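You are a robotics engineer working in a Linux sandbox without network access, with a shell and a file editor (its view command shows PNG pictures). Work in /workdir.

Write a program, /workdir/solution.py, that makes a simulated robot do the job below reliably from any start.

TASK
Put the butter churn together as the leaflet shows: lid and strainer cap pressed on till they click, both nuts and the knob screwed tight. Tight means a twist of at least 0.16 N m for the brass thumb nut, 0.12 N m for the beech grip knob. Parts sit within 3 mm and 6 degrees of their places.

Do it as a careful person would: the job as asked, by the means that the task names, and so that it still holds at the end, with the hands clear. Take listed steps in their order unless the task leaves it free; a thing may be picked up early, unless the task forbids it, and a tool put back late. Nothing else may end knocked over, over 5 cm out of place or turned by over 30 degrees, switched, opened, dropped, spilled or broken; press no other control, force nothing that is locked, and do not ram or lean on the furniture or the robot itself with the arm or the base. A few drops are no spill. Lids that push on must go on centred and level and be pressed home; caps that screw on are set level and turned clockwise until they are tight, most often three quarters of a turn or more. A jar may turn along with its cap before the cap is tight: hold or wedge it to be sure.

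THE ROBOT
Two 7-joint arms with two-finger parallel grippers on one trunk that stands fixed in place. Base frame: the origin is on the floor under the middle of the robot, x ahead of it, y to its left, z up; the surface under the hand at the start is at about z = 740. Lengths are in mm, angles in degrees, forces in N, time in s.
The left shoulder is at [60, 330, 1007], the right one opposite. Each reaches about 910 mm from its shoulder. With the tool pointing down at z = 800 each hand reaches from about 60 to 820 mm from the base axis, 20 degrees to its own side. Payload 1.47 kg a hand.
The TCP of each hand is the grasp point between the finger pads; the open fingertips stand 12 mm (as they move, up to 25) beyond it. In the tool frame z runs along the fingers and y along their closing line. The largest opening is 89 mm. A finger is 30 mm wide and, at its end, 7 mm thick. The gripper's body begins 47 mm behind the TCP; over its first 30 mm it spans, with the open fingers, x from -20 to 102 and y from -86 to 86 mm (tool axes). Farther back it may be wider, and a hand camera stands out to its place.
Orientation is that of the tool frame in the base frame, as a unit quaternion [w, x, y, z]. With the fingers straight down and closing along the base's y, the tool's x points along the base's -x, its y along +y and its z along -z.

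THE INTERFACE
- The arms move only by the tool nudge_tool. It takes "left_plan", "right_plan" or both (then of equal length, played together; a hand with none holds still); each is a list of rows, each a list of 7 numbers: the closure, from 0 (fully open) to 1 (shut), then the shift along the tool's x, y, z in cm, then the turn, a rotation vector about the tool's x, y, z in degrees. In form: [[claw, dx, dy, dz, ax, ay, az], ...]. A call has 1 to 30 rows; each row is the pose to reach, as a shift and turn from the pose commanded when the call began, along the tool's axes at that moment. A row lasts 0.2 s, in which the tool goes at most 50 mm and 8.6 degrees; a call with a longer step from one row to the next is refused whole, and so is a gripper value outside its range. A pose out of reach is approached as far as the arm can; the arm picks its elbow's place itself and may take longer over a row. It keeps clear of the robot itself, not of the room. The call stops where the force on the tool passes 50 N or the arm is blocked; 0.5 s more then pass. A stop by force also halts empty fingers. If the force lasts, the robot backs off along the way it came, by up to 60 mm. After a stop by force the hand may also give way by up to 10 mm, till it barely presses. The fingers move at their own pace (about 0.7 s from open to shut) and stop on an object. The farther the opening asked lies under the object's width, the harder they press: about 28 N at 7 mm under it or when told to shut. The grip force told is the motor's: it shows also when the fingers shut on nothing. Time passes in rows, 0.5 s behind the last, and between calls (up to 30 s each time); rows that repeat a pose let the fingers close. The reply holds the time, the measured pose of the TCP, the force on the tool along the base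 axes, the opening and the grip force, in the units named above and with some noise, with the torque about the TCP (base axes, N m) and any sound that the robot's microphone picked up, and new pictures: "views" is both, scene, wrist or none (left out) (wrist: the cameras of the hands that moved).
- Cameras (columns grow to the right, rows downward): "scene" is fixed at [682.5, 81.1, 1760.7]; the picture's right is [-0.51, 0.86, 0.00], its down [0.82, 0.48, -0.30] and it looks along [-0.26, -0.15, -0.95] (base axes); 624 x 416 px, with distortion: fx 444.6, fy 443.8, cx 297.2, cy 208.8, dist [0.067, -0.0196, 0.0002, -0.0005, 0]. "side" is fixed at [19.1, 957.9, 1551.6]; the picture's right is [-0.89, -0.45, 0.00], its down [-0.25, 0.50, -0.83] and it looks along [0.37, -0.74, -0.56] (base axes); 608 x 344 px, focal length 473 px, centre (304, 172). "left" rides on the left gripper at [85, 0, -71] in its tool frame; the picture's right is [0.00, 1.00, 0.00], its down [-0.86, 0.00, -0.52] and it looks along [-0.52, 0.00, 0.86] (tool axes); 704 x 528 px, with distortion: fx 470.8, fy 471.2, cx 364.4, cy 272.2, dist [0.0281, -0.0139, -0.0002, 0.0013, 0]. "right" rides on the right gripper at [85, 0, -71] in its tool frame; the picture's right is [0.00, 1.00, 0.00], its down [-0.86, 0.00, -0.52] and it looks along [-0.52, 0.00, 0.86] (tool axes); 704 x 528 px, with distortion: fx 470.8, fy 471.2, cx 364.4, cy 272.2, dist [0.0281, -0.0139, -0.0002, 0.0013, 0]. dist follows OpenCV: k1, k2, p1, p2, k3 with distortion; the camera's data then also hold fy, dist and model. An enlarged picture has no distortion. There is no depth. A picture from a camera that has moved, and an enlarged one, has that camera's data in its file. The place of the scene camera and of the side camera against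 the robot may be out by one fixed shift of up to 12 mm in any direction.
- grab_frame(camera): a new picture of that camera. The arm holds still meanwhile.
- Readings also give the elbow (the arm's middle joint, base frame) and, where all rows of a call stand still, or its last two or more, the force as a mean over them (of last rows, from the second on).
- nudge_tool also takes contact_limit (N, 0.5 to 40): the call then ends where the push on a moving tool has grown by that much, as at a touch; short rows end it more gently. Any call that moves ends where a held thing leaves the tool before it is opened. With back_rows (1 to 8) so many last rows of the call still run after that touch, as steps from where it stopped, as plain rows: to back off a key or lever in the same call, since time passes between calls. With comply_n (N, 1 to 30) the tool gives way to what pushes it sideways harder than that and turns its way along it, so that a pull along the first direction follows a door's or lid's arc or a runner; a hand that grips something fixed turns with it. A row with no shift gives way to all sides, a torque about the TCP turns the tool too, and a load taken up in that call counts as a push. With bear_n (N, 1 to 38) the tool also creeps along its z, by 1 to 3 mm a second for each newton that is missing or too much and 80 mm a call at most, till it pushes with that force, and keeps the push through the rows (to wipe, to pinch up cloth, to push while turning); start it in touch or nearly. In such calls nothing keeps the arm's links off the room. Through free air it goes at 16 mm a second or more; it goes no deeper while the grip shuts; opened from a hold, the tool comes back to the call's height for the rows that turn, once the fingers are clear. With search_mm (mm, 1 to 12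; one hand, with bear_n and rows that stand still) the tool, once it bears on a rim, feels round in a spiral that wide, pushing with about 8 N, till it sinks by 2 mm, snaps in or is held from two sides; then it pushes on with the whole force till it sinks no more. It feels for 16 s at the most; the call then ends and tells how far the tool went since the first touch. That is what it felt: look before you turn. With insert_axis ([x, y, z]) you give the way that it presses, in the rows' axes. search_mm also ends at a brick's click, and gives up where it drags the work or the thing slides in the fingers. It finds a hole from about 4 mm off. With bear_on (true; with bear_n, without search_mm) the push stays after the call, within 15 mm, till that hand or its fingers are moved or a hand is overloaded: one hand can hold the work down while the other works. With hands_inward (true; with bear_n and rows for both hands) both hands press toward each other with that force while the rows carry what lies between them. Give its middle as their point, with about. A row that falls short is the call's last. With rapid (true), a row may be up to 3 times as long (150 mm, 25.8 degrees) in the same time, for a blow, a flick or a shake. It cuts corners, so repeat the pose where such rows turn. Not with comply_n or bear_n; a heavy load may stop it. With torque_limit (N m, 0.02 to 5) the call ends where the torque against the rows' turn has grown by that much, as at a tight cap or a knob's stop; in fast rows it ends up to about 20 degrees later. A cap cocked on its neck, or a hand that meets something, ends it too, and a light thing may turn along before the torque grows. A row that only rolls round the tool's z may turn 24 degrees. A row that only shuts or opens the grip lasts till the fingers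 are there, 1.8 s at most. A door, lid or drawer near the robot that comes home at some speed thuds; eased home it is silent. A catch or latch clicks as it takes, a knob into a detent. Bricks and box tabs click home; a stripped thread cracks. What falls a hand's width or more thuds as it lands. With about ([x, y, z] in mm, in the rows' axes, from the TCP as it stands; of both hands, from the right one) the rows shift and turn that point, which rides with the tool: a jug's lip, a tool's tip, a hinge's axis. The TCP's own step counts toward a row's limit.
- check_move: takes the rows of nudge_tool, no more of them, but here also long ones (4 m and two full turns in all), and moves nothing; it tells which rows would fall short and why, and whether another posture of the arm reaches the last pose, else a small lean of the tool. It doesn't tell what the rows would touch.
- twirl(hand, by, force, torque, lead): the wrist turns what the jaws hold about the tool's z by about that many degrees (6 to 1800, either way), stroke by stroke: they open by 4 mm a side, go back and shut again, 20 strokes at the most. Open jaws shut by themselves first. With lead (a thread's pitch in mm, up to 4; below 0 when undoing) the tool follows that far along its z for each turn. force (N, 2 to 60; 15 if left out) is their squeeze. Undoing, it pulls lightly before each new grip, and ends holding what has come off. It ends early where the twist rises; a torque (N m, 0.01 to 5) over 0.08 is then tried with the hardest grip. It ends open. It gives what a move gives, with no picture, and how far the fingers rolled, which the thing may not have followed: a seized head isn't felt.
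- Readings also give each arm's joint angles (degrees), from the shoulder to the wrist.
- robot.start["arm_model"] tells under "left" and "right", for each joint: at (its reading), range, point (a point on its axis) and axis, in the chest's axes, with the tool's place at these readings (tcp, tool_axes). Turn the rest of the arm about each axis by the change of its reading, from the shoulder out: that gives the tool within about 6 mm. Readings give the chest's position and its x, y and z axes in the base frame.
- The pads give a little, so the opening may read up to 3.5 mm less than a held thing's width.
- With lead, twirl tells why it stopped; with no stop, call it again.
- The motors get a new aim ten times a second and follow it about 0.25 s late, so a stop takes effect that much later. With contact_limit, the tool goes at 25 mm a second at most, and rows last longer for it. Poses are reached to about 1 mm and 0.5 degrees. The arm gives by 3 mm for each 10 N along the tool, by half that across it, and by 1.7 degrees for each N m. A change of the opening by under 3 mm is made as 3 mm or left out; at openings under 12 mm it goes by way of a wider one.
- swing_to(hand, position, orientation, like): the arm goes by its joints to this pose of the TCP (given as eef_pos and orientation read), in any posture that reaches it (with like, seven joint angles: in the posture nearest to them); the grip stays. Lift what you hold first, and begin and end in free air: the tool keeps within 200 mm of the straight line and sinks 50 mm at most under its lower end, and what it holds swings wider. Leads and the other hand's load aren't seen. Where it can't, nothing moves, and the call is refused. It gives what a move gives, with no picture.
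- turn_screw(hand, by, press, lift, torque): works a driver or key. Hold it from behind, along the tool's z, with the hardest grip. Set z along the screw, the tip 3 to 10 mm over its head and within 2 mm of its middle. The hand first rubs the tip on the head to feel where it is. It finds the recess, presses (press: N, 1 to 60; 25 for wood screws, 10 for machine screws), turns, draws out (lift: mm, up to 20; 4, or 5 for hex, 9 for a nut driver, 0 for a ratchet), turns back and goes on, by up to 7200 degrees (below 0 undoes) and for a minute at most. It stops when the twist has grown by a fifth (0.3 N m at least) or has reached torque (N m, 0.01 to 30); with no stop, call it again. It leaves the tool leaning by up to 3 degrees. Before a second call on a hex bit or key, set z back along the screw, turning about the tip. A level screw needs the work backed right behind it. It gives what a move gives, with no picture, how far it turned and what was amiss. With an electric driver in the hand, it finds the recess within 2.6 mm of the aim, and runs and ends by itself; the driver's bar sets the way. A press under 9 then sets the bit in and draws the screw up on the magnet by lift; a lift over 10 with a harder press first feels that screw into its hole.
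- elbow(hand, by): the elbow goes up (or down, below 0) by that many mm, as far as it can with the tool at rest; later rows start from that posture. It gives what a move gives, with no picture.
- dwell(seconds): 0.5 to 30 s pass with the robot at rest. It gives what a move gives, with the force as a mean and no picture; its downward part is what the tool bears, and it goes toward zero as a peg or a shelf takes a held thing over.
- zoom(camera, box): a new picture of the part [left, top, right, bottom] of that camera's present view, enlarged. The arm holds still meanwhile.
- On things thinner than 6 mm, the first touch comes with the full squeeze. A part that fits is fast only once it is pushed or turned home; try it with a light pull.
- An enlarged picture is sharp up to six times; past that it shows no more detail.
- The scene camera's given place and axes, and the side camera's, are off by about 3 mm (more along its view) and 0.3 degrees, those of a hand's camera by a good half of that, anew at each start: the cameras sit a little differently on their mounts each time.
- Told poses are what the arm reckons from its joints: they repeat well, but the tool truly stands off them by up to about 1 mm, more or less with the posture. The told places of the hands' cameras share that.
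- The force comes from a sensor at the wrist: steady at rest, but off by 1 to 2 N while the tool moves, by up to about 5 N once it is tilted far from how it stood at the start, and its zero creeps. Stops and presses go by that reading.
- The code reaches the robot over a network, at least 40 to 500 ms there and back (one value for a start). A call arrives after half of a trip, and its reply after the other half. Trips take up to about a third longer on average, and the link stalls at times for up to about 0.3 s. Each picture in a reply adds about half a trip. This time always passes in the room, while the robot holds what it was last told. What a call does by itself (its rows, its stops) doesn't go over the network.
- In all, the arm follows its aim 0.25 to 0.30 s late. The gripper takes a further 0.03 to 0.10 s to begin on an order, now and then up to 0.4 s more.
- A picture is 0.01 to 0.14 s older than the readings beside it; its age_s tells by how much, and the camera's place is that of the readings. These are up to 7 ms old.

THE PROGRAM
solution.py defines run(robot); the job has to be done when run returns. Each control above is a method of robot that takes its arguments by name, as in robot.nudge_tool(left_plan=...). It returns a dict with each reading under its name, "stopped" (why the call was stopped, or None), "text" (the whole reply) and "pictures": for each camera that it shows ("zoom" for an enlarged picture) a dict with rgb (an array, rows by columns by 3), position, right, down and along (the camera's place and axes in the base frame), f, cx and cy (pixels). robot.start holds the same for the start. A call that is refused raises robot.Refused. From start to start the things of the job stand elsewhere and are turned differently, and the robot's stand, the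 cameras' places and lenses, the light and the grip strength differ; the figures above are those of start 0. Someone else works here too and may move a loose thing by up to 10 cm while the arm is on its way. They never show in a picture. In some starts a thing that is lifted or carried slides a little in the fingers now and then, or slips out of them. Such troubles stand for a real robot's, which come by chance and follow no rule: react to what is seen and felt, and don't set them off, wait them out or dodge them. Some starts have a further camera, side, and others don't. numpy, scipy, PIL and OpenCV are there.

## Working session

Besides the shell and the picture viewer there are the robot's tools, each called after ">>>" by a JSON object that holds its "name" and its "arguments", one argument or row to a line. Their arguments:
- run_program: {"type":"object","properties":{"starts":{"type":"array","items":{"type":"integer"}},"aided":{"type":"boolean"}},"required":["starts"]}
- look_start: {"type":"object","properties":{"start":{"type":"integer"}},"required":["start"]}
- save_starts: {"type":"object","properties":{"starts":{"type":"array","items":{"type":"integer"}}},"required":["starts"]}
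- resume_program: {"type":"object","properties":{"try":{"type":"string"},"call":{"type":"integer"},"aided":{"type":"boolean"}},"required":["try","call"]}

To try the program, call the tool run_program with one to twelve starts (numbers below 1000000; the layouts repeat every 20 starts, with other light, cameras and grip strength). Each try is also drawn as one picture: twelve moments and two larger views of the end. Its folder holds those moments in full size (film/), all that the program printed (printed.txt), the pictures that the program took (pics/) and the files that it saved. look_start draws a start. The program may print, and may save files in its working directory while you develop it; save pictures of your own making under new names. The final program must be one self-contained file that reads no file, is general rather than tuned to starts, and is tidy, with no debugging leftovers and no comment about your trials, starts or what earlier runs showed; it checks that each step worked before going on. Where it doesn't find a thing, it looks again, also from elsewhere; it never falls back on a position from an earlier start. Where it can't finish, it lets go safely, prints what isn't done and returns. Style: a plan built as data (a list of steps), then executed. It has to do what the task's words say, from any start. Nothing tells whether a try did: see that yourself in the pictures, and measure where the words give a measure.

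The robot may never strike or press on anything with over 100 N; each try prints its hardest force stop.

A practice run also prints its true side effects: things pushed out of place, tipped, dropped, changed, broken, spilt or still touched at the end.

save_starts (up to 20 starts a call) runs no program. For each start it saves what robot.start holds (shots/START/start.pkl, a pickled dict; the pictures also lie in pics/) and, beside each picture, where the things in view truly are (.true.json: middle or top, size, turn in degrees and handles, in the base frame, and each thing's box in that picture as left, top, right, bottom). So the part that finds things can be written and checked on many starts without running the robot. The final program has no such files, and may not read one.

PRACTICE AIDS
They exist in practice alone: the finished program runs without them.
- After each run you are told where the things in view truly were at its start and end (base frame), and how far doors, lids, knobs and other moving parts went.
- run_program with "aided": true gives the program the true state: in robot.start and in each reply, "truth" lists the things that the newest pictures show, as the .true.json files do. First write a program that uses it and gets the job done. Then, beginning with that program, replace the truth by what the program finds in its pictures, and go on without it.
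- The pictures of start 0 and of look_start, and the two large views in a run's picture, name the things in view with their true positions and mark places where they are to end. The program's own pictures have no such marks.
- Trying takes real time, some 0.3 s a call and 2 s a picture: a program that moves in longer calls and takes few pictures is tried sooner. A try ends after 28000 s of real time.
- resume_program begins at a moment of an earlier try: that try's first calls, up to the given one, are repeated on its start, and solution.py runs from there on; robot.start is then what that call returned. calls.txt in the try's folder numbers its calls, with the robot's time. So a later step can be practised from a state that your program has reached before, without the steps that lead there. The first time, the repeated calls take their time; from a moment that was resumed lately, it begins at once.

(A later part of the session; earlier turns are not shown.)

```bash
cd /workdir; cat src/a_head.py src/b_shape.py src/c_models.py src/d_vision.py
```

```text
"""Puts the butter churn together in the order of its leaflet.

Parts are found by fitting their outlines to the pictures of the hand cameras. Lengths are
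in mm and angles in degrees. A pose is a 4 x 4 matrix; a part's own frame has its origin in
the middle of its foot and z up.
"""
import math
from dataclasses import dataclass

import cv2
import numpy as np
from scipy.spatial import ConvexHull
from scipy.spatial.transform import Rotation

# ---------------------------------------------------------------- poses


def turned(axis, angle):
    pose = np.eye(4)
    pose[:3, :3] = Rotation.from_euler(axis, angle, degrees=True).as_matrix()
    return pose


def frame(x=0.0, y=0.0, z=0.0, yaw=0.0):
    pose = turned('z', yaw)
    pose[:3, 3] = x, y, z
    return pose


def apply(pose, points):
    return np.asarray(points, float) @ pose[:3, :3].T + pose[:3, 3]


def yaw_of(pose):
    return math.degrees(math.atan2(pose[1, 0], pose[0, 0]))


def tilt_of(pose):
    return math.degrees(math.atan2(norm(pose[:2, 2]), pose[2, 2]))


def turn_of(pose):
    return Rotation.from_matrix(pose[:3, :3]).as_rotvec(degrees=True)


def wrap(angle, period=360.0):
    return (angle + period / 2) % period - period / 2


inverse = np.linalg.inv
norm = np.linalg.norm

# ---------------------------------------------------------------- shapes


def circle(radius, z, at=(0, 0), sides=48):
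    angles = np.arange(sides) * 2 * math.pi / sides
    radius *= 2 / (1 + math.cos(math.pi / sides))
    return np.stack([at[0] + radius * np.cos(angles), at[1] + radius * np.sin(angles),
                     np.full(sides, float(z))], axis=1)


def lathe(*profile, at=(0, 0), sides=32):
    """The corners of a round solid, from (radius, z) pairs."""
    return np.vstack([circle(radius, z, at, sides) for radius, z in profile])


def rectangle(xs, ys, z):
    return np.array([(xs[0], ys[0], z), (xs[1], ys[0], z), (xs[1], ys[1], z), (xs[0], ys[1], z)], float)


def block(xs, ys, zs):
    return np.vstack([rectangle(xs, ys, z) for z in zs])


def square(side, z):
    return rectangle((-side / 2, side / 2), (-side / 2, side / 2), z)


def teeth(zs, first=0):
    """The corners of each of the pinion's twelve teeth."""
    tooth = [(x, y, z) for z in zs for x, y in ((9.6, -1.62), (12.45, -0.87), (12.45, 0.87), (9.6, 1.62))]
    return [apply(turned('z', angle), tooth) for angle in range(first, 360, 30)]


class Shape:
    """Convex solids, seen by their silhouettes, and closed lines drawn on them.

    Cores only hide what lies behind them. The shape looks the same after a turn by period
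    about its z (0: after any turn). It is recognised where that share of its outline shows.
    """

    def __init__(self, solids=(), lines=(), cores=(), period=0, share=0.5, clear=False):
        self.period, self.share, self.clear = period, share, clear
        self.pieces = [*solids, *cores]
        planes, self.firsts, ends, faces, owners = [], [], [], [], []
        for index, corners in enumerate(self.pieces):
            hull = ConvexHull(corners)
            own, face = np.unique(hull.equations.round(5), axis=0, return_inverse=True)
            face = face.ravel() + sum(map(len, planes))
            self.firsts.append(face.min())
            planes.append(own)
            for facet, neighbours in enumerate(hull.neighbors if index < len(solids) else ()):
                for opposite, other in enumerate(neighbours):
                    if face[facet] < face[other]:
                        ends.append(corners[np.delete(hull.simplices[facet], opposite)])
                        faces.append((face[facet], face[other]))
                        owners.append(index)
        for line in lines:
            line = line + (0, 0, 0.1)
            ends += list(np.stack([line, np.roll(line, 1, axis=0)], axis=1))
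            faces += [(0, 0)] * len(line)
            owners += [-1] * len(line)
        self.planes = np.vstack(planes)
        self.ends, self.faces, self.owners = np.array(ends), np.array(faces), np.array(owners)
        self.corners = np.vstack([*self.pieces, *lines])
        self.middle = np.array([0, 0, (self.corners[:, 2].min() + self.corners[:, 2].max()) / 2])

    def distance(self, pose, points, floor=-math.inf):
        """How near the nearest of the points comes, at the least, to the pieces that rise over the floor."""
        heights = apply(inverse(pose), points) @ self.planes[:, :3].T + self.planes[:, 3]
        rising = [apply(pose, corners)[:, 2].max() > floor for corners in self.pieces]
        return np.maximum.reduceat(heights, self.firsts, axis=1)[:, rising].min(initial=math.inf)

    def radius(self, pose):
        """How far the shape spreads from the plumb line through its middle."""
        return norm(((self.corners - self.middle) @ pose[:2, :3].T), axis=1).max()

    def period_at(self, pose):
        """After which turn about the plumb line the shape looks the same."""
        return self.period if abs(pose[2, 2]) > 0.97 else 360

    def hides(self, eye, points, owners=None):
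        """Which points lie behind the shape, as seen from the eye (all in its own frame)."""
        if self.clear or not len(points):
            return np.zeros(len(points), bool)
        slope = (points - eye) @ self.planes[:, :3].T
        along = -(self.planes[:, :3] @ eye + self.planes[:, 3]) / np.where(slope == 0, 1e-9, slope)
        enter = np.maximum.reduceat(np.where(slope < 0, along, -np.inf), self.firsts, axis=1)
        leave = np.minimum.reduceat(np.where(slope < 0, np.inf, along), self.firsts, axis=1)
        hit = (enter < leave + 1e-4) & (enter < 1 + 1e-4) & (leave > 0)
        if owners is not None:
            hit &= np.arange(len(self.firsts)) != owners[:, None]
        return hit.any(axis=1)

    def outline(self, pose, view, count, others=()):
        """Points spread evenly over the visible edges, and the edges' directions there."""
        eye = apply(inverse(pose), view.eye)
        front = self.planes[:, :3] @ eye + self.planes[:, 3] > 0
        shown = (front[self.faces[:, 0]] != front[self.faces[:, 1]]) | (self.owners < 0)
        start, run = self.ends[shown, 0], self.ends[shown, 1] - self.ends[shown, 0]
        length = norm(np.cross(run, start - eye), axis=1) / ((start - eye) ** 2).sum(axis=1)
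        marks = (np.arange(count) + 0.5) / count * length.sum()
        edge = np.searchsorted(length.cumsum(), marks)
        points = start[edge] + run[edge] * (1 - (length.cumsum()[edge] - marks) / length[edge])[:, None]
        seen = ~self.hides(eye, points, self.owners[shown][edge])
        points, run = apply(pose, points[seen]), run[edge][seen] @ pose[:3, :3].T
        for shape, place in others:
            back = inverse(place)
            seen = ~shape.hides(apply(back, view.eye), apply(back, points))
            points, run = points[seen], run[seen]
        return points, run / norm(run, axis=1)[:, None]


STUDS = ((53.1, -24), (53.1, 24))
KNOB_STUD = (-34, 12)
STRAINER = (-14.1, -35.2)

JAR = Shape(
    [lathe((57.7, 5), (57.7, 112), sides=48)],
    [circle(50.4, 138.2), circle(48, 141.6), circle(54.9, 5.9), circle(10.8, 27.2), circle(5.1, 27.2)],
    [lathe((57.7, 112), (50.4, 142))],
    share=0.2, clear=True)
DASHER = Shape(
    [block((-37.5, 37.5), (-3, 3), (26.5, 92.7)), block((-3, 3), (-37.5, 37.5), (26.5, 92.7)),
     lathe((8.5, 24.6), (8.5, 114), (7.5, 115)), lathe((5, 115), (5, 142.6)),
     np.vstack([square(7.07, 142.6), square(7.07, 160.3), square(3.9, 163.5)])],
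    period=90, share=0.3)
LID = Shape(
    [lathe((53, 0), (53, 14.8), (52, 15.8), sides=64), lathe((13.1, 15.8), (13.1, 19.5)),
     lathe((7.65, 15.8), (7.65, 24), (6.85, 24.8), at=STRAINER),
     lathe((3, 15.8), (3, 28), (2.3, 29), at=KNOB_STUD, sides=16),
     block((40.2, 66), (6.4, 35.2), (59.3, 70.4)), block((40.2, 66), (-35.2, -6.4), (59.3, 70.4)),
     np.vstack([rectangle((40.2, 66), (-35.2, 35.2), 59.3), rectangle((40.2, 66), (-11, 11), 40.2)]),
     *[lathe((3, 70.4), (3, 90.7), (2.3, 91.7), at=stud, sides=16) for stud in STUDS]],
    [circle(5.2, 19.5)],
    [block((37, 54), (-12, 12), (15.8, 40.2))],
    period=360, share=0.35)
WASHER = Shape([lathe((11.52, 0.85), (11.52, 2.76), (10.8, 3.05))], [circle(6.25, 3.05), circle(5.54, 2.3)])
PINION = Shape([], [np.vstack(teeth([15.8])), square(7.8, 15.8)], [lathe((8.5, 0), (8.5, 15.8))], period=90)
WHEEL = Shape(
    [lathe((40.07, 4.4), (40.07, 9.2), sides=64), lathe((9, 9.2), (9, 24), (7, 26)),
     lathe((5, 26), (5, 54.5)), lathe((6.5, 54.5), (9, 57.4), (9, 66.2)),
     np.vstack([block((0, 0), (-8.2, 8.2), (60.1, 64.3)), block((52, 52), (-7.1, 7.1), (60.1, 64.3))]),
     lathe((7.1, 60.1), (6.9, 65.6), (11.4, 93), (11.3, 100.4), (11, 107.4), at=(52, 0))],
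    [circle(30.8, 9.2)],
    period=360, share=0.4)
BAR = Shape(
    [block((-13, 13), (-35, 35), (0.7, 10)), lathe((6, 10), (6, 17.3), (4.2, 19.2))],
    [circle(3.65, 10, (0, -24), 24), circle(3.65, 10, (0, 24), 24)],
    period=180)
NUT = Shape([], [circle(10.5, 17.3), circle(3.32, 17.3, sides=24)],
            [lathe((8.3, 0), (8.3, 5)), lathe((11.2, 5), (11.2, 16))])
CAP = Shape([lathe((11.53, 0), (11.53, 14.8), (11.25, 15.7))])
KNOB = Shape([lathe((9.24, 21), (14.95, 35.8), (14.95, 47.6), (13.6, 50.5), (6, 55)), lathe((9, 0), (9.2, 21))])
LYING_PINION = Shape(teeth([0, 15.8], 8), cores=[lathe((9.9, 0), (9.9, 15.8))])
LYING_NUT = Shape([lathe((7.8, 0), (8.3, 0.5), (8.3, 5)), lathe((10.5, 5), (11.3, 6), (11.3, 16.3), (10.5, 17.2))])
UPTURNED_NUT = Shape([], [circle(7.8, -0.2), circle(3.9, -0.2, sides=24), circle(10.6, 4.8)], NUT.pieces)
OPEN_CAP = Shape(CAP.pieces, [circle(8.1, -0.2)])
BLOCK = Shape([block((-39.7, 39.7), (-39.7, 39.7), (0.5, 25.7))], period=90, share=0.4)
REST = Shape([block((-24.8, 24.8), (-19.8, 19.8), (0.5, 5.7)), block((-3.8, 3.8), (-19.8, 19.8), (5.7, 13.7))],
             period=180, share=0.4)
LEAFLET = Shape([np.vstack([rectangle((-210, 210), (-96, 96), 0), rectangle((-210, 210), (30, 32), 265)])],
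                [rectangle((-210, 210), (-96, -96), 0)], period=360, share=0.2)
FROM_AFAR = {PINION: NUT, LYING_PINION: CAP}


def tip_reach(opening):
    """How far the fingertips stand beyond the TCP."""
    return float(np.interp(opening, [8, 16, 26, 36, 50, 70, 88.8], [25, 25.1, 24.9, 24.2, 22.7, 18.5, 12.2]))


def finger_shape(opening):
    """Both fingers at this opening, in the tool's frame."""
    tip, solids, cores = tip_reach(opening) + 0.4, [], []
    for side in (-1, 1):
        face, plate, back = (side * (opening / 2 + depth) for depth in (-0.26, 3.17, 9.1))
        solids.append(np.vstack([block((-13.6, 13.6), (plate, back), (tip - 32, tip)),
                                 block((-13.45, 13.45), (face, face), (tip - 32, tip - 2.55))]))
        cores += [block((-14, 14), (plate, back + 3 * side), (tip - 32, tip - 11.5)),
                  block((-15, 15), (face - side, back + 12 * side), (tip - 70, tip - 31))]
    return Shape(solids, cores=cores, period=360, share=0.5)


def hand_points(opening):
    """Points that fill the room which the hand needs as it comes in along its fingers."""
    tip, points = tip_reach(opening), []
    for xs, across, zs, step in (((-14, 14), opening / 2 + 12, (tip - 40, tip), 6),
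                                 ((-20, 20), opening / 2 + 24, (-36, tip - 40), 10), ((-22, 22), 65, (-200, -36), 14),
                                 ((20, 102), 26, (-200, -48), 14), ((-48, 48), 48, (-200, -80), 14)):
        marks = [np.linspace(low, high, math.ceil((high - low) / step) + 1)
                 for low, high in (xs, (-across, across), zs)]
        points.append(np.stack(np.meshgrid(*marks), axis=-1).reshape(-1, 3))
    return np.vstack(points)
# ---------------------------------------------------------------- vision


class View:
    """A picture without distortion, as a field of edges.

    Each pixel holds the squared colour gradient as a complex number, so that an edge counts
    the same whichever of its sides is the brighter.
    """

    COLOURS = np.array([[0.33, 0.33, 0.33], [1.2, -1.2, 0], [0, 1.2, -1.2]], np.float32)

    def __init__(self, picture):
        self.eye = np.array(picture['position'], float)
        axes = np.array([picture['right'], picture['down'], picture['along']], float)
        self.focal = picture['f']
        lens = np.array([[self.focal, 0, picture['cx']],
                         [0, picture.get('fy') or self.focal, picture['cy']], [0, 0, 1]])
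        self.matrix = lens @ axes
        rgb = np.asarray(picture['rgb'], np.float32)
        if picture.get('dist') is not None:
            maps = cv2.initUndistortRectifyMap(lens, np.array(picture['dist'], float), None, lens,
                                               rgb.shape[1::-1], cv2.CV_32FC1)
            rgb = cv2.remap(rgb, *maps, cv2.INTER_LINEAR, borderMode=cv2.BORDER_REPLICATE)
        self.rgb = rgb
        self.size = np.array(rgb.shape[1::-1])
        self.colours = np.log(rgb + 25) @ self.COLOURS.T
        self.fields = {}

    def mask(self, things, floor):
        """0 where these things are seen to rise over the floor, else 1."""
        mask = np.ones(self.size[::-1], np.float32)
        for corners in (apply(pose, piece) for shape, pose in things for piece in shape.pieces):
            if corners[:, 2].max() > floor:
                hull = cv2.convexHull(self.project(corners).clip(-1e4, 1e4).astype(np.int32))
                cv2.fillConvexPoly(mask, hull, 0)
                cv2.polylines(mask, [hull], True, 0, 7)
        return mask

    def field(self, blur):
        """The edges at this blur (px), and the level at which one stands out from the grain."""
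        blur = round(max(blur, 0.8), 1)
        if blur not in self.fields:
            soft = cv2.GaussianBlur(self.colours, (0, 0), blur)
            gradient = cv2.Sobel(soft, -1, 1, 0) + 1j * cv2.Sobel(soft, -1, 0, 1)
            edges = ((gradient * blur / 3.2) ** 2).sum(axis=2).astype(np.complex64)
            self.fields[blur] = edges, 6 * np.median(np.abs(edges)) + 0.04 ** 2
        return self.fields[blur]

    def project(self, points):
        image = (np.asarray(points) - self.eye) @ self.matrix.T
        return image[..., :2] / np.maximum(image[..., 2:], 1.0)

    def scale(self, point):
        """Pixels for each mm at this point."""
        return self.focal / ((point - self.eye) @ self.matrix[2])

    def shows(self, pixels, border=3):
        return ((pixels > border) & (pixels < self.size - 1 - border)).all(axis=-1)

    def edge_points(self, shape, pose, count, others):
        """The shape's outline in the picture: points, their pixels and the normals there."""
        points, runs = shape.outline(pose, self, count, others)
        pixels = self.project(points)
        runs = self.project(points + 0.1 * runs) - pixels
        return points, pixels, runs[:, ::-1] * (1, -1) / (norm(runs, axis=1)[:, None] + 1e-9)

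    def extent(self, shape, pose, others=()):
        """A measure for the length of the outline that is to be seen."""
        pixels = self.edge_points(shape, pose, 2000, others)[1]
        return len(np.unique(pixels[self.shows(pixels)] // 4, axis=0)) + 1

    def match(self, pixels, normals, reach, scale):
        """For each pixel the signed way to the likeliest edge along its normal, and its strength."""
        edges, grain = self.field(min(2.5, max(0.2 * scale, reach / 10)))
        steps = np.arange(-math.ceil(2 * reach) - 1, math.ceil(2 * reach) + 2)
        probes = (pixels[:, None] + steps[:, None] * normals[:, None]).astype(np.float32)
        found = cv2.remap(edges.view(np.float32).reshape(*edges.shape, 2), probes, None, cv2.INTER_LINEAR)
        found = found[..., 0] + 1j * found[..., 1]
        across = (found * (normals[:, :1] - 1j * normals[:, 1:]) ** 2).real
        before, here, after = across[:, :-2], across[:, 1:-1], across[:, 2:]
        peak = (here > before) & (here >= after) & (here > 0)
        ways = steps[1:-1] + 0.5 * (after - before) / np.where(peak, 2 * here - before - after, np.inf)
        strength = peak * here / (np.abs(found[:, 1:-1]) + grain)
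        best = (strength * np.abs(here) ** 0.15 * np.exp(-0.5 * (ways / reach) ** 2)).argmax(axis=1)
        rows = np.arange(len(pixels))
        return ways[rows, best], strength[rows, best]


def moved(pose, pivot, change):
    """The pose after a shift (mm) and a turn (degrees) in the pivot's frame."""
    step = np.eye(4)
    step[:3, :3] = Rotation.from_rotvec(change[3:], degrees=True).as_matrix()
    step[:3, 3] = change[:3]
    return pivot @ step @ inverse(pivot) @ pose


def fit(shape, pose, views, slack, others=(), pivot=None, reach=2.5):
    """Moves the pose till the shape's outline lies on the pictures' edges.

    slack says how far it is expected to shift and turn along the six ways of the pivot's
    frame. Gives the pose and the share of the outline that was found there.
    """
    pivot = pose if pivot is None else pivot
    slack, change, score = np.array(slack, float), np.zeros(6), 0.0
    for reach in np.geomspace(reach, 0.3, 7):
        now = moved(pose, pivot, change)
        probes = [moved(pose, pivot, change + 0.01 * way) @ inverse(now) for way in np.diag(slack)]
        found, total = [], 0
        for view in views:
            points, pixels, normals = view.edge_points(shape, now, 500, others)
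            total += len(points)
            inside = view.shows(pixels)
            if inside.sum() < 12:
                continue
            points, pixels, normals = points[inside], pixels[inside], normals[inside]
            scale = view.scale(points.mean(axis=0))
            spread = max(reach * scale, 1.2)
            ways, strength = view.match(pixels, normals, spread, scale)
            slopes = [((view.project(apply(probe, points)) - pixels) * normals).sum(axis=1) * 100
                      for probe in probes]
            found.append(np.column_stack([np.transpose(slopes) / spread, ways / spread, strength]))
        if not found:
            return pose, 0.0
        found = np.vstack(found)
        slopes, misses, strength = found[:, :6], found[:, 6], found[:, 7]
        step, so_far = np.zeros(6), change / np.maximum(slack, 1e-9)
        for width in (1.5, 0.8, 0.5, 0.5):
            weight = 0.3 * strength / (1 + ((misses - slopes @ step) / width) ** 2) ** 2
            step = np.linalg.solve(slopes.T * weight @ slopes + np.eye(6), slopes.T * weight @ misses - so_far)
        change = change + step * slack
        score = (strength * np.exp(-0.5 * (misses - slopes @ step) ** 2)).sum() / max(len(found), 0.7 * total, 100)
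    return moved(pose, pivot, change), float(score)


def grid(*spans, step):
    """Shifts along three axes, up to the given span each."""
    marks = [np.arange(-(span // step), span // step + 1) * step for span in spans]
    return np.stack(np.meshgrid(*marks), axis=-1).reshape(-1, 3)


def search(shape, view, poses, shifts, step, others=(), keep=3, mask=1):
    """Tries each pose with each shift. Gives the few distinct ones that fit the edges best."""
    edges, grain = view.field(0.7 * step * view.scale(apply(poses[len(poses) // 2], shape.middle)))
    edges = np.pad(mask * edges / (np.abs(edges) + grain), 1)
    shifted = (shifts @ view.matrix.T).T.astype(np.float32)[:, :, None]
    hits = []
    for pose in poses:
        points, _, normals = view.edge_points(shape, pose, 120, others)
        if len(points) < 15:
            continue
        image = ((points - view.eye) @ view.matrix.T).T.astype(np.float32)[:, None] + shifted
        columns, rows = (np.clip(image[k] / np.maximum(image[2], 1) + 1.5, 0, view.size[k] + 1).astype(int)
                         for k in (0, 1))
        scores = (edges[rows, columns] @ (normals[:, 0] - 1j * normals[:, 1]) ** 2).real / len(points)
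        hits += [(scores[k], pose, shifts[k]) for k in np.argsort(-scores)[:30]]
    best, marks = [], shape.corners[::max(1, len(shape.corners) // 12)]
    for _, pose, shift in sorted(hits, key=lambda hit: -hit[0]):
        pose = frame(*shift) @ pose
        if all(norm(apply(pose, marks) - apply(other, marks), axis=1).max() > 3 * step for other in best):
            best.append(pose)
            if len(best) == keep:
                break
    return best


def scan(shape, view, poses, spans, keep, mask):
    """The likeliest of these poses, shifted by up to the spans (mm, level) and 45 mm more."""
    step = float(np.clip(shape.radius(poses[0]) / 10, 2, 5))
    half = step * round(45 / step)
    cells = grid(*spans, 0, step=2 * half)
    cells = cells[view.shows(view.project(cells + apply(poses[0], shape.middle)), -1.3 * half)]
    poses = [frame(*cell) @ pose for cell in cells for pose in poses]
    return search(shape, view, poses, grid(half, half, 0, step=step), step, (), keep, mask) if poses else []


def recognise(shape, views, guess, spans, turn, slack, others):
    """Seeks the shape within these spans (mm) and this turn about the plumb line of the guess.

    Gives the fits that were found. From some sides little shows how a thing is turned, so
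    where only a small turn is expected, a fit without one counts for more.
    """
    def refined(pose, reach):
        return fit(shape, pose, views, slack, others, frame(*apply(pose, shape.middle)), reach)

    radius, pivot = shape.radius(guess), frame(*apply(guess, shape.middle))
    step = float(np.clip(radius / 25, 0.6, 4))
    turn = min(turn, shape.period_at(guess) / 2)
    yaws = np.linspace(-turn, turn, 2 * math.ceil(math.radians(turn) * radius / (2 * step)) + 1)
    poses = [moved(guess, pivot, (0, 0, 0, 0, 0, yaw)) for yaw in yaws]
    fits = [refined(pose, 2 * step) for pose in search(shape, views[0], poses, grid(*spans, step=step), step, others)]
    if fits and 0 < turn < 10:
        best = max(fits, key=lambda found: found[1])[0]
        pose, score = refined(frame(*(best - guess)[:3, 3]) @ guess, 1.2)
        fits.append((pose, score + 0.05))
    return fits


def best_fit(shape, fits):
    pose, score = max(fits, key=lambda found: found[1], default=(None, 0))
    return pose if score > shape.share else None
```

```bash
cd /workdir; cat src/e_hand.py
```

```text
# ---------------------------------------------------------------- hands

DOWN = np.diag([-1.0, 1, -1, 1])
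FULL_OPENING = 89.0
TABLE = 740.0
TRAVEL = 1085.0  # at this height of the TCP the hand and any load pass over everything
ROLL_LIMIT = 150.0
AXES = 'right', 'down', 'along'
ARM_LENGTH, WRIST_BACK, WRIST_ASIDE = 638.0, 247.0, 76.0


class Trouble(Exception):
    """Something did not go as it should."""


def tool_pose(stance):
    """A stance is x, y, z of the TCP, the hand's yaw, and its lean about the closing line."""
    return frame(*stance[:4]) @ turned('y', stance[4]) @ DOWN


def stance_of(pose, near_yaw):
    yaw = near_yaw + wrap(math.degrees(math.atan2(-pose[0, 1], pose[1, 1])) - near_yaw)
    rest = frame(yaw=-yaw) @ pose @ DOWN
    return np.array([*pose[:3, 3], yaw, math.degrees(math.atan2(rest[0, 2], rest[2, 2]))])


def raised(stance, by):
    return stance + (0, 0, by, 0, 0)


def withdrawn(stance, by):
    return stance_of(tool_pose(stance) @ frame(z=-by), stance[3])


class Hand:
    def __init__(self, robot, side, readings):
        self.robot, self.side, self.readings = robot, side, readings
        self.outward = 1 if side == 'left' else -1
        self.easy_yaw = 160.0 * self.outward
        self.closure = 1 - self.opening / FULL_OPENING
        self.drift, self.camera_fix = np.eye(4), np.eye(4)
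        self.yaw_offset = yaw_of(self.pose @ DOWN) + self.roll
        self.mount = self.lens = self.lens_pose = None
        self.load = self.grasp = self.grip = None
        self.held_width, self.carry_height = 0.0, TRAVEL
        self.clicks = 0

    # What the hand reads

    def reading(self, name):
        return np.array(self.readings[f'{self.side}_{name}'], float)

    @property
    def opening(self):
        return float(self.reading('gripper_width'))

    @property
    def roll(self):
        """The wrist's angle; it grows as the hand turns clockwise, seen from behind."""
        return -self.outward * self.reading('joint angles')[6]

    @property
    def contorted(self):
        """Whether the elbow has swung out or the wrist has flipped over."""
        joints = self.reading('joint angles')
        return abs(joints[2]) > 40 or joints[5] < 0

    @property
    def read_pose(self):
        pose = frame(*self.reading('eef_pos'))
        pose[:3, :3] = Rotation.from_quat(np.roll(self.reading('orientation'), -1)).as_matrix()
        return pose

    @property
    def pose(self):
        """The tool's pose as read, less the drift of that reading against the camera's place."""
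        pose = self.read_pose
        pose[:3, :3] = self.drift[:3, :3] @ pose[:3, :3]
        pose[:3, 3] += self.drift[:3, 3]
        return pose

    @property
    def stance(self):
        return stance_of(self.pose, self.yaw_offset - self.roll)

    @property
    def lost_load(self):
        return self.load is not None and self.opening < self.held_width / 2

    def reaches(self, stance):
        pose = tool_pose(stance)
        way = apply(pose, (0, 0, -WRIST_BACK)) - (60, 330 * self.outward, 1007)
        along, across = way @ pose[:3, 2], norm(np.cross(way, pose[:3, 2]))
        return math.hypot(along, across - WRIST_ASIDE) < ARM_LENGTH and abs(stance[3] - self.easy_yaw) < 165

    def over(self, stance):
        """The stance at the height for travel, or as near to that as the arm reaches."""
        height = self.carry_height if self.load else TRAVEL
        higher = (raised(stance, by) for by in np.arange(height - stance[2], 0, -5))
        return next(filter(self.reaches, higher), stance)

    # Moves

    def call(self, control, **arguments):
        try:
            reply = getattr(self.robot, control)(**arguments)
        except self.robot.Refused as refusal:
            raise Trouble(f'{control} was refused: {refusal}') from None
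        self.readings.update(reply)
        self.clicks += any(line.startswith('heard') and ('snap' in line or 'click' in line)
                           for line in reply['text'].splitlines())
        return reply

    def play(self, rows, **options):
        """Plays rows of shifts (mm) and turns. Gives why they were stopped, if they were."""
        plan = [[self.closure, *(float(v) / 10 for v in row[:3]), *map(float, row[3:])] for row in rows]
        stopped = self.call('nudge_tool', **{f'{self.side}_plan': plan}, **options)['stopped']
        if stopped and 'held thing' in stopped:
            if self.load:
                raise Trouble(f'the {self.load.name} slipped out of the fingers')
            return None
        return stopped

    def go(self, goal, pace=40.0, **options):
        """Goes straight to the stance, by pace mm a row. Gives why it was stopped, if it was."""
        way = goal - self.stance
        count = max(1, math.ceil(max(norm(way[:3]) / pace, norm(way[3:]) / 7.8)))
        path = np.linspace(goal - way, goal, count + 1)[1:]
        for leg in np.array_split(path, math.ceil(max(count / 28, norm(way[3:]) / 160))):
            askew = turn_of(inverse(self.pose) @ tool_pose(self.stance))
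            if norm(askew) > 3:
                self.play([[0, 0, 0, *askew * share] for share in np.linspace(0, 1, 8)])
            steps = inverse(self.pose) @ np.array([tool_pose(stance) for stance in (*leg, leg[-1], leg[-1])])
            stopped = self.play([[*step[:3, 3], *turn_of(step)] for step in steps], **options)
            if stopped:
                return stopped
            if np.abs(self.stance - leg[-1]).max() > 8:
                nearer = norm(goal - self.stance) < norm(way) - 5
                return self.go(goal, pace, **options) if nearer else 'the pose is out of reach'
        return None

    def move(self, goal, pace=40.0):
        stopped = self.go(goal, pace)
        if stopped:
            raise Trouble(f'the {self.side} hand was stopped: {stopped}')

    def touches(self, goal, pace=5.0):
        """Goes to the stance gently, and tells whether it met something on the way."""
        stopped = self.go(goal, pace, contact_limit=4)
        if stopped and 'reach' in stopped:
            raise Trouble(f'the {self.side} hand was stopped: {stopped}')
        return bool(stopped)

    def approach(self, goal):
        if self.touches(goal) and norm((self.stance - goal)[:3]) > 4:
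            raise Trouble(f'something is in the way of the {self.side} hand')

    def back_off(self, distance):
        """Draws the hand back along its fingers; the arm may still be pressing at first."""
        goal = withdrawn(self.stance, distance)
        self.play([[0, 0, -4 * row, 0, 0, 0] for row in (1, 2, 3, 3)])
        self.move(goal, pace=12)

    def rise(self):
        top = self.over(self.stance)
        if top[2] - self.stance[2] > 60:
            self.move(raised(self.stance, 30), pace=10)
        if top[2] - self.stance[2] > 5:
            self.move(top)

    def travel(self, goal):
        """Goes to a stance in free air, over the top of everything."""
        if norm((goal - self.stance)[[0, 1, 3, 4]]) > 25:
            self.rise()
            if self.go(self.over(goal)):
                self.swing(self.over(goal))
        self.move(goal)

    def look_out(self, lookout):
        self.travel(np.array(lookout) * (1, self.outward, 1, self.outward, 1))

    def swing(self, goal):
        """Goes to the stance by the arm's joints, ending with the elbow up and in."""
        orientation = np.roll(Rotation.from_matrix(tool_pose(goal)[:3, :3]).as_quat(), 1)
        like = [40, -20, -10, 115, 0, 85, self.outward * (goal[3] - self.yaw_offset)]
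        self.call('swing_to', hand=self.side, position=goal[:3].tolist(), orientation=orientation.tolist(), like=like)

    def park(self):
        home = np.array([390, 340 * self.outward, TRAVEL, self.easy_yaw, 0])
        self.travel(home)
        if self.contorted:
            self.swing(home)

    def set_opening(self, opening):
        self.closure = float(np.clip(1 - opening / FULL_OPENING, 0, 1))
        self.play([[0] * 6] * 2)

    def release(self):
        """Lets go, and draws the fingers back till they are well clear of the load."""
        depth = tip_reach(self.opening) - apply(self.grip, self.load.shape.corners)[:, 2].min()
        self.load = None
        self.set_opening(self.opening + 9)
        self.back_off(depth + 30)

    def twist(self, angle, pace, **options):
        count = math.ceil(abs(angle) / pace)
        return self.play([[0] * 5 + [angle * (row + 1) / count] for row in range(count)], **options)

    # Pictures

    def view(self, picture):
        camera = frame(*picture['position'])
        camera[:3, :3] = Rotation.from_matrix(np.transpose([picture[axis] for axis in AXES])).as_matrix()
        if self.mount is None:
            self.mount = inverse(self.pose) @ camera
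        tool, read = camera @ inverse(self.mount), self.read_pose
        self.drift = tool @ inverse(read)
        self.drift[:3, 3] = tool[:3, 3] - read[:3, 3]
        camera = tool @ self.camera_fix @ self.mount
        return View({**picture, **dict(zip(AXES, camera[:3, :3].T)), 'position': camera[:3, 3]})

    def overview(self):
        view = self.view(self.call('grab_frame', camera=self.side)['pictures'][self.side])
        self.lens, self.lens_pose = view, self.pose
        return view

    def close_up(self, shape, pose, margin):
        """An enlarged picture of the shape at this pose, and of margin mm around it."""
        corners = apply(self.lens_pose @ inverse(self.pose) @ pose, shape.corners)
        pixels, size = self.lens.project(corners), self.lens.size
        margin *= abs(self.lens.scale(corners.mean(axis=0)))
        low, high = np.clip([pixels.min(axis=0) - margin, pixels.max(axis=0) + margin], 0, size)
        half = size / 2 * max(*(high - low) / size, 1 / 6)
        middle = np.clip((low + high) / 2, half, size - half)
        box = np.round([*(middle - half), *(middle + half)]).astype(int).tolist()
        return self.view(self.call('zoom', camera=self.side, box=box)['pictures']['zoom'])

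    def in_the_way(self):
        """The fingers and what they hold, as they stand in the camera's view."""
        load = [(self.load.shape, self.pose @ self.grip)] if self.load else []
        return [(finger_shape(self.opening), self.pose), *load]

    def calibrate(self):
        """Finds how the camera truly sits on the hand, from where it sees the open fingers."""
        view, fingers = self.overview(), finger_shape(self.opening)
        guesses = search(fingers, view, [self.pose], grid(7, 7, 8, step=0.8), 0.8)
        seen = best_fit(fingers, [fit(fingers, guess, [view], (3, 3, 3, 0.2, 0.2, 0.2), reach=1.2)
                                  for guess in guesses])
        if seen is not None:
            self.camera_fix = inverse(seen) @ self.pose @ self.camera_fix
        return seen is not None
```

```bash
cd /workdir; cat src/f_parts.py
```

```text
# ---------------------------------------------------------------- the parts

AROUND, HALVES = tuple(range(0, 360, 30)), (90, 270)


@dataclass(frozen=True)
class Grasp:
    """Where the fingertips end on a part that lies at the origin, and how the hand may stand."""
    at: tuple
    width: float
    yaws: tuple = AROUND
    leans: tuple = (0, 15, -15, 25, -25)
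    ahead: float = 0  # how far the middle of the pads lies beside that point
    mounts: bool = True  # if not, the part is laid down again to be taken anew
    turn: float = 0  # by so much it is then turned upright

    @property
    def opening(self):
        return self.width + 11


@dataclass(frozen=True)
class Posture:
    """A way for a part to lie on a level top: its looks, its grasps (the best first), its tilt."""
    shape: Shape
    grasps: tuple = ()
    tilt: float = 0

    @property
    def pose(self):
        tilted = turned('y', self.tilt)
        low = apply(tilted, self.shape.corners)[:, 2].min() if self.tilt else 0
        return frame(-apply(tilted, self.shape.middle)[0], 0, -low) @ tilted


@dataclass(frozen=True)
class Seat:
    """A part's place in the frame of its base."""
    base: str
    pose: np.ndarray
    entry: float  # from this height above the seat on it may touch
    loose: float  # from this height on it is guided and may be let go
    yaw: float  # how the hand best stands
    peek: tuple = (0, 0, 45)  # the shift of the hand from which its camera sees the base


class Part:
    def __init__(self, name, side, postures, seat=None, stand=None):
        """The first posture is the upright one. stand names what it comes on, and how high."""
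        self.name, self.side, self.postures, self.seat, self.stand = name, side, postures, seat, stand
        self.posture, self.pose, self.view = postures[0], None, None
        self.mounted = self.fallen = False
        self.clicks = 0  # how many clicks had been heard when it was picked up

    @property
    def shape(self):
        return self.posture.shape

    @property
    def place(self):
        """The level frame on which it lies."""
        return self.pose @ inverse(self.posture.pose)

    def lose(self):
        self.posture, self.pose, self.mounted, self.fallen = self.postures[0], None, False, True


def fetching(width):
    """A grasp from any side, that only brings a part out of a tight spot."""
    return Grasp((0, 0, 2), width, leans=(0, 25, -25, 45), mounts=False)


def upright(shape, height, width, yaws=AROUND):
    """Close to other things a small part is taken with the pads' edges, or from the side."""
    grasps = [Grasp((0, 0, height), width, yaws, ahead=ahead) for ahead in (0, 8, -8)]
    return Posture(shape, (*grasps, Grasp((0, 0, height), width, yaws, (45,), mounts=False)))


def flat(shape, width, tilt=0, *first):
    """A thin part is taken with the fingertips on the table; if tilted, it leans on something."""
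    grasps = [Grasp((0, 0, -2.5), width, AROUND, (0,), ahead, mounts=not tilt) for ahead in (0, 9, -9)]
    return Posture(shape, (*first, *grasps), tilt)


def lying(shape, width, tilt=90, along=0, yaws=(180,)):
    """A part that has fallen on its side, with its top toward x."""
    at = (along, 0, 1.7)
    return Posture(shape, (Grasp(at, width, yaws, (-25,), mounts=False, turn=80),
                           Grasp(at, width, (0, 180), mounts=False), fetching(width + 6)), tilt)


def upturned(shape, width):
    return Posture(shape, (Grasp((0, 0, 1.7), width, AROUND, (-20,), 5, mounts=False, turn=77), fetching(width)), 180)


def make_parts():
    crank = (28.5, 0, 56), 16
    nut = [upright(NUT, 4, 23), upturned(UPTURNED_NUT, 23), lying(LYING_NUT, 23)]
    along_ridge = Grasp((0, 0, -2.5), 23, (70, 90, 110, 250, 270, 290), (0,))
    parts = [
        Part('jar', 'left', [Posture(JAR)]),
        Part('block', 'left', [Posture(BLOCK)]),
        Part('dasher', 'left', [Posture(DASHER, (Grasp((0, 0, 145), 7, (0, 90, 180, 270), (0,)),))],
             Seat('jar', frame(0, 0, 8), 20, 3, 180, (0, 0, 135)), ('block', 6)),
        Part('lid', 'left', [Posture(LID, (Grasp((53.1, 0, 52), 26, HALVES, (0,)),))],
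             Seat('jar', frame(0, 0, 130, -90), 43, 4, 180, (0, 120, 40))),
        Part('knob', 'left', [upright(KNOB, 31, 30), lying(KNOB, 30, 80, 12)],
             Seat('lid', frame(*KNOB_STUD, 16), 13, 9, 270)),
        Part('strainer cap', 'left', [upright(CAP, 6, 23), upturned(OPEN_CAP, 23), lying(OPEN_CAP, 23, 97)],
             Seat('lid', frame(*STRAINER, 17), 8, 3.5, 270)),
        Part('leaflet', 'right', [Posture(LEAFLET)]),
        Part('crank wheel', 'right',
             [Posture(WHEEL, (Grasp(*crank, (0,), (0,)), Grasp(*crank, (180,), (0,), mounts=False)))],
             Seat('lid', frame(13, 0, 67) @ turned('y', 90), 12, 6, -90, (55, 0, 50))),
        Part('bearing bar', 'right', [upright(BAR, 4.5, 26, HALVES)],
             Seat('lid', frame(53.1, 0, 72), 20, 3, -180)),
        Part('rest', 'right', [Posture(REST)]),
        Part('washer', 'right', [flat(WASHER, 23, 0, along_ridge), flat(WASHER, 23, 20)],
             Seat('lid', frame(0, 0, 19.5), 23, 8, -90), ('rest', 14)),
        Part('pinion', 'right', [upright(PINION, 4, 24), lying(LYING_PINION, 24, yaws=(0, 180))],
             Seat('lid', frame(0, 0, 22.6), 20, 3, -90)),
        Part('first nut', 'right', nut, Seat('lid', frame(*STUDS[0], 82), 10, 8.6, -180)),
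        Part('second nut', 'right', nut, Seat('lid', frame(*STUDS[1], 82), 10, 8.6, -180)),
    ]
    return {part.name: part for part in parts}


# Stances of the left hand from which the table is searched; the right hand's are mirrored.
LOOKOUTS = [(390, 190, 1130, 0, 0), (600, 200, 1130, 180, 0), (520, 300, 1130, 90, 0),
            (330, 340, 1130, 30, 0), (420, 20, 1130, 0, 0), (480, 60, 1130, 270, 0)]
# Level tops, other than the table, on which a falling part may land, and their heights.
TOPS = {'lid': 16, 'block': 26, 'rest': 6}
ON_TABLE = (3, 3, 0.5, 0, 0, 6)
SURE_ROOM, LEAST_ROOM = 18.0, 5.0
CLEARING = lathe((10, 5), (30, 5), (50, 5), (90, 100), sides=12)


def swept(stance, points):
    """Where these points of the hand pass as it comes straight down to the stance."""
    heights = (0, 35, 70, 110) if abs(stance[4]) > 5 else (0,)
    return np.vstack([apply(tool_pose(raised(stance, height)), points) for height in heights])


class Bench:
    """Knows where the parts are, and looks for them."""

    def __init__(self, robot):
        readings = dict(robot.start)
        self.hands = {side: Hand(robot, side, readings) for side in ('left', 'right')}
        self.parts = make_parts()

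    def other_hand(self, hand):
        return self.hands['right' if hand.side == 'left' else 'left']

    def others(self, *but):
        held = [hand.load for hand in self.hands.values()]
        return [(part.shape, part.pose) for part in self.parts.values()
                if part.pose is not None and part not in (*but, *held)]

    def seat_pose(self, part):
        pose = self.parts[part.seat.base].pose @ part.seat.pose
        if part.shape is PINION:
            pose = frame(*pose[:3, 3], yaw_of(self.parts['dasher'].pose))
        return pose

    def sits(self, part, height, aside):
        """Whether the part is on its seat, about this height above it and this far beside it at most."""
        seat = self.seat_pose(part)
        offset = (part.pose - seat)[:3, 3]
        return norm(offset[:2]) < aside and -5 < offset[2] < height + 2.5 and tilt_of(inverse(seat) @ part.pose) < 6

    def relocate(self, part, pose):
        """Notes where a part is; what is mounted together has moved together."""
        together = [other for other in self.parts.values() if other.mounted or other.shape is JAR]
        if part in together and part.shape in (JAR, LID) and part.pose is not None:
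            change = pose @ inverse(part.pose)
            for other in together:
                other.pose = change @ other.pose
        part.pose = pose

    # Looking closely

    def sight(self, hand, part, guess, spans=(6, 6, 0), turn=8, slack=ON_TABLE, earlier=()):
        """Looks at where the part should be. Gives its pose, or None."""
        part.view = hand.close_up(part.shape, guess, max(spans) + 4)
        return best_fit(part.shape, recognise(part.shape, [part.view, *earlier], guess, spans, turn, slack,
                                              self.others(part) + hand.in_the_way()))

    def sight_on_seat(self, hand, part, height):
        """Looks for the part up to this height above its seat. Gives its pose, or None."""
        seat = self.seat_pose(part)
        guess = (seat if part.pose is None else part.pose).copy()
        guess[:3, 3] = seat[:3, 3] + (0, 0, height / 2)
        turn = 0 if part.shape is WHEEL else 180 if part.pose is None else 6
        return self.sight(hand, part, guess, (0, 0, height / 2 + 5), turn, (0.6, 0.6, 2, 1, 1, 2))

    def identify(self, hand, part, place):
        """Sees whether the part lies near this place. Notes where, and in which posture."""
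        view = hand.close_up(part.shape, place @ part.posture.pose, 28 if part.fallen else 14)
        others, found = self.others(part) + hand.in_the_way(), []
        turn = 6 if part.shape is LEAFLET else 180 if part.fallen or part.pose is None else 20
        for posture in part.postures if part.fallen else [part.posture]:
            shape = posture.shape
            for pose, score in recognise(shape, [view], place @ posture.pose, (10, 10, 0), turn, ON_TABLE, others):
                shown = view.extent(shape, pose, others)
                if score > shape.share and (not part.fallen or shown > 0.7 * view.extent(shape, pose)):
                    found.append(((score - 0.4) * shown if part.fallen else score, posture, pose))
        if found:
            _, part.posture, pose = max(found, key=lambda entry: entry[0])
            part.view = view
            self.relocate(part, pose)
        return bool(found)

    # Searching

    def likely_places(self, hand, part, view, middle, spans, keep):
        """Places on the level around this middle where the view shows something like the part, and how like."""
        others = hand.in_the_way() + ([] if part.mounted else self.others(part))
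        mask = view.mask(others, middle[2] + 1)
        for posture in part.postures if part.fallen else [part.posture]:
            shape = FROM_AFAR.get(posture.shape, posture.shape)
            yaws = np.unique(np.arange(12) * shape.period_at(posture.pose) / 12)
            if shape is LEAFLET or part.mounted:
                yaws = np.arange(-120, -59, 4)
            for pose in scan(shape, view, [frame(*middle, yaw) @ posture.pose for yaw in yaws], spans, keep, mask):
                pose, score = fit(shape, pose, [view], ON_TABLE, others, frame(*apply(pose, shape.middle)), 4)
                yield score * view.extent(shape, pose, others) / view.extent(shape, pose), pose @ inverse(posture.pose)

    def places(self, hand, part, view):
        """Where a part may be: where it was, on its stand, on the table, or on top of something."""
        if part.pose is not None:
            yield part.place
        if part.stand and self.parts[part.stand[0]].pose is not None:
            yield self.parts[part.stand[0]].pose @ frame(z=part.stand[1])
        height = TABLE + (part.seat.pose[2, 3] if part.mounted else 0)
        likely = list(self.likely_places(hand, part, view, (560, 0, height), (300, 540), 8))
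        for name, height in TOPS.items():
            top = self.parts[name]
            if part.fallen and top is not part and top.pose is not None:
                likely += [(score, place) for score, place in
                           self.likely_places(hand, part, view, apply(top.pose, (0, 0, height)), (0, 0), 2)
                           if top.shape.distance(top.pose, apply(place, [(0, 0, -2)])) < 0]
        tried = []
        for _, place in sorted(likely, key=lambda entry: -entry[0]):
            if len(tried) < 6 and all(math.dist(place[:3, 3], other) > 5 for other in tried):
                tried.append(place[:3, 3])
                yield place

    def spot(self, hand, part, view):
        """Looks for the part from where the hand stands. Tells whether it was found."""
        if part.fallen and part.pose is None and part.seat:
            part.pose = self.sight_on_seat(hand, part, part.seat.entry)
            if part.pose is not None:
                return True
        return any(self.identify(hand, part, place) for place in self.places(hand, part, view))

    def find(self, hand, parts):
        """Searches for the parts from one lookout after the other. Gives those that were not found."""
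        for lookout in LOOKOUTS:
            if parts:
                hand.look_out(lookout)
                view = hand.overview()
                parts = [part for part in parts if not self.spot(hand, part, view)]
        return parts

    def take_stock(self, hand):
        """Looks again for the churn and for the loose things on this hand's side."""
        churn = self.parts['lid' if self.parts['lid'].mounted else 'jar']
        loose = [part for part in self.parts.values() if part.side == hand.side and not part.mounted
                 and part is not hand.load and part.shape not in (JAR, LEAFLET)]
        missing = self.find(hand, [churn, *sorted(loose, key=lambda part: part.pose is None)])
        if churn in missing:
            raise Trouble(f'the {churn.name} is not found')
        for part in loose:
            if part in missing:
                part.lose()
            elif part.fallen and part.seat:
                part.mounted = self.sits(part, part.seat.loose, 8)

    # Room for the hand

    def room(self, points, floor=-math.inf, *but):
        """How far these points stay from what rises over the floor."""
        middle = points.mean(axis=0)
        reach = norm(points - middle, axis=1).max() + SURE_ROOM
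        return min([SURE_ROOM] + [shape.distance(pose, points, floor) for shape, pose in self.others(*but)
                                  if norm(pose[:2, 3] - middle[:2]) < reach + norm(shape.corners, axis=1).max()])

    def roomiest(self, hand, stances, opening, best_yaw, floor=-math.inf, *but):
        """The stance with enough room that is the most upright and the easiest for the wrist."""
        points, rooms = hand_points(opening), []
        stances = [stance for stance in stances if hand.reaches(raised(stance, 100))]
        stances.sort(key=lambda stance: abs(stance[3] - best_yaw) + 30 * abs(stance[4]))
        for stance in stances:
            rooms.append(self.room(swept(stance, points), floor, *but))
            if rooms[-1] == SURE_ROOM:
                break
        if not rooms:
            return None, -math.inf
        first = next(index for index, room in enumerate(rooms) if room >= max(rooms) - 0.2 * abs(max(rooms)))
        return stances[first], rooms[first]
```

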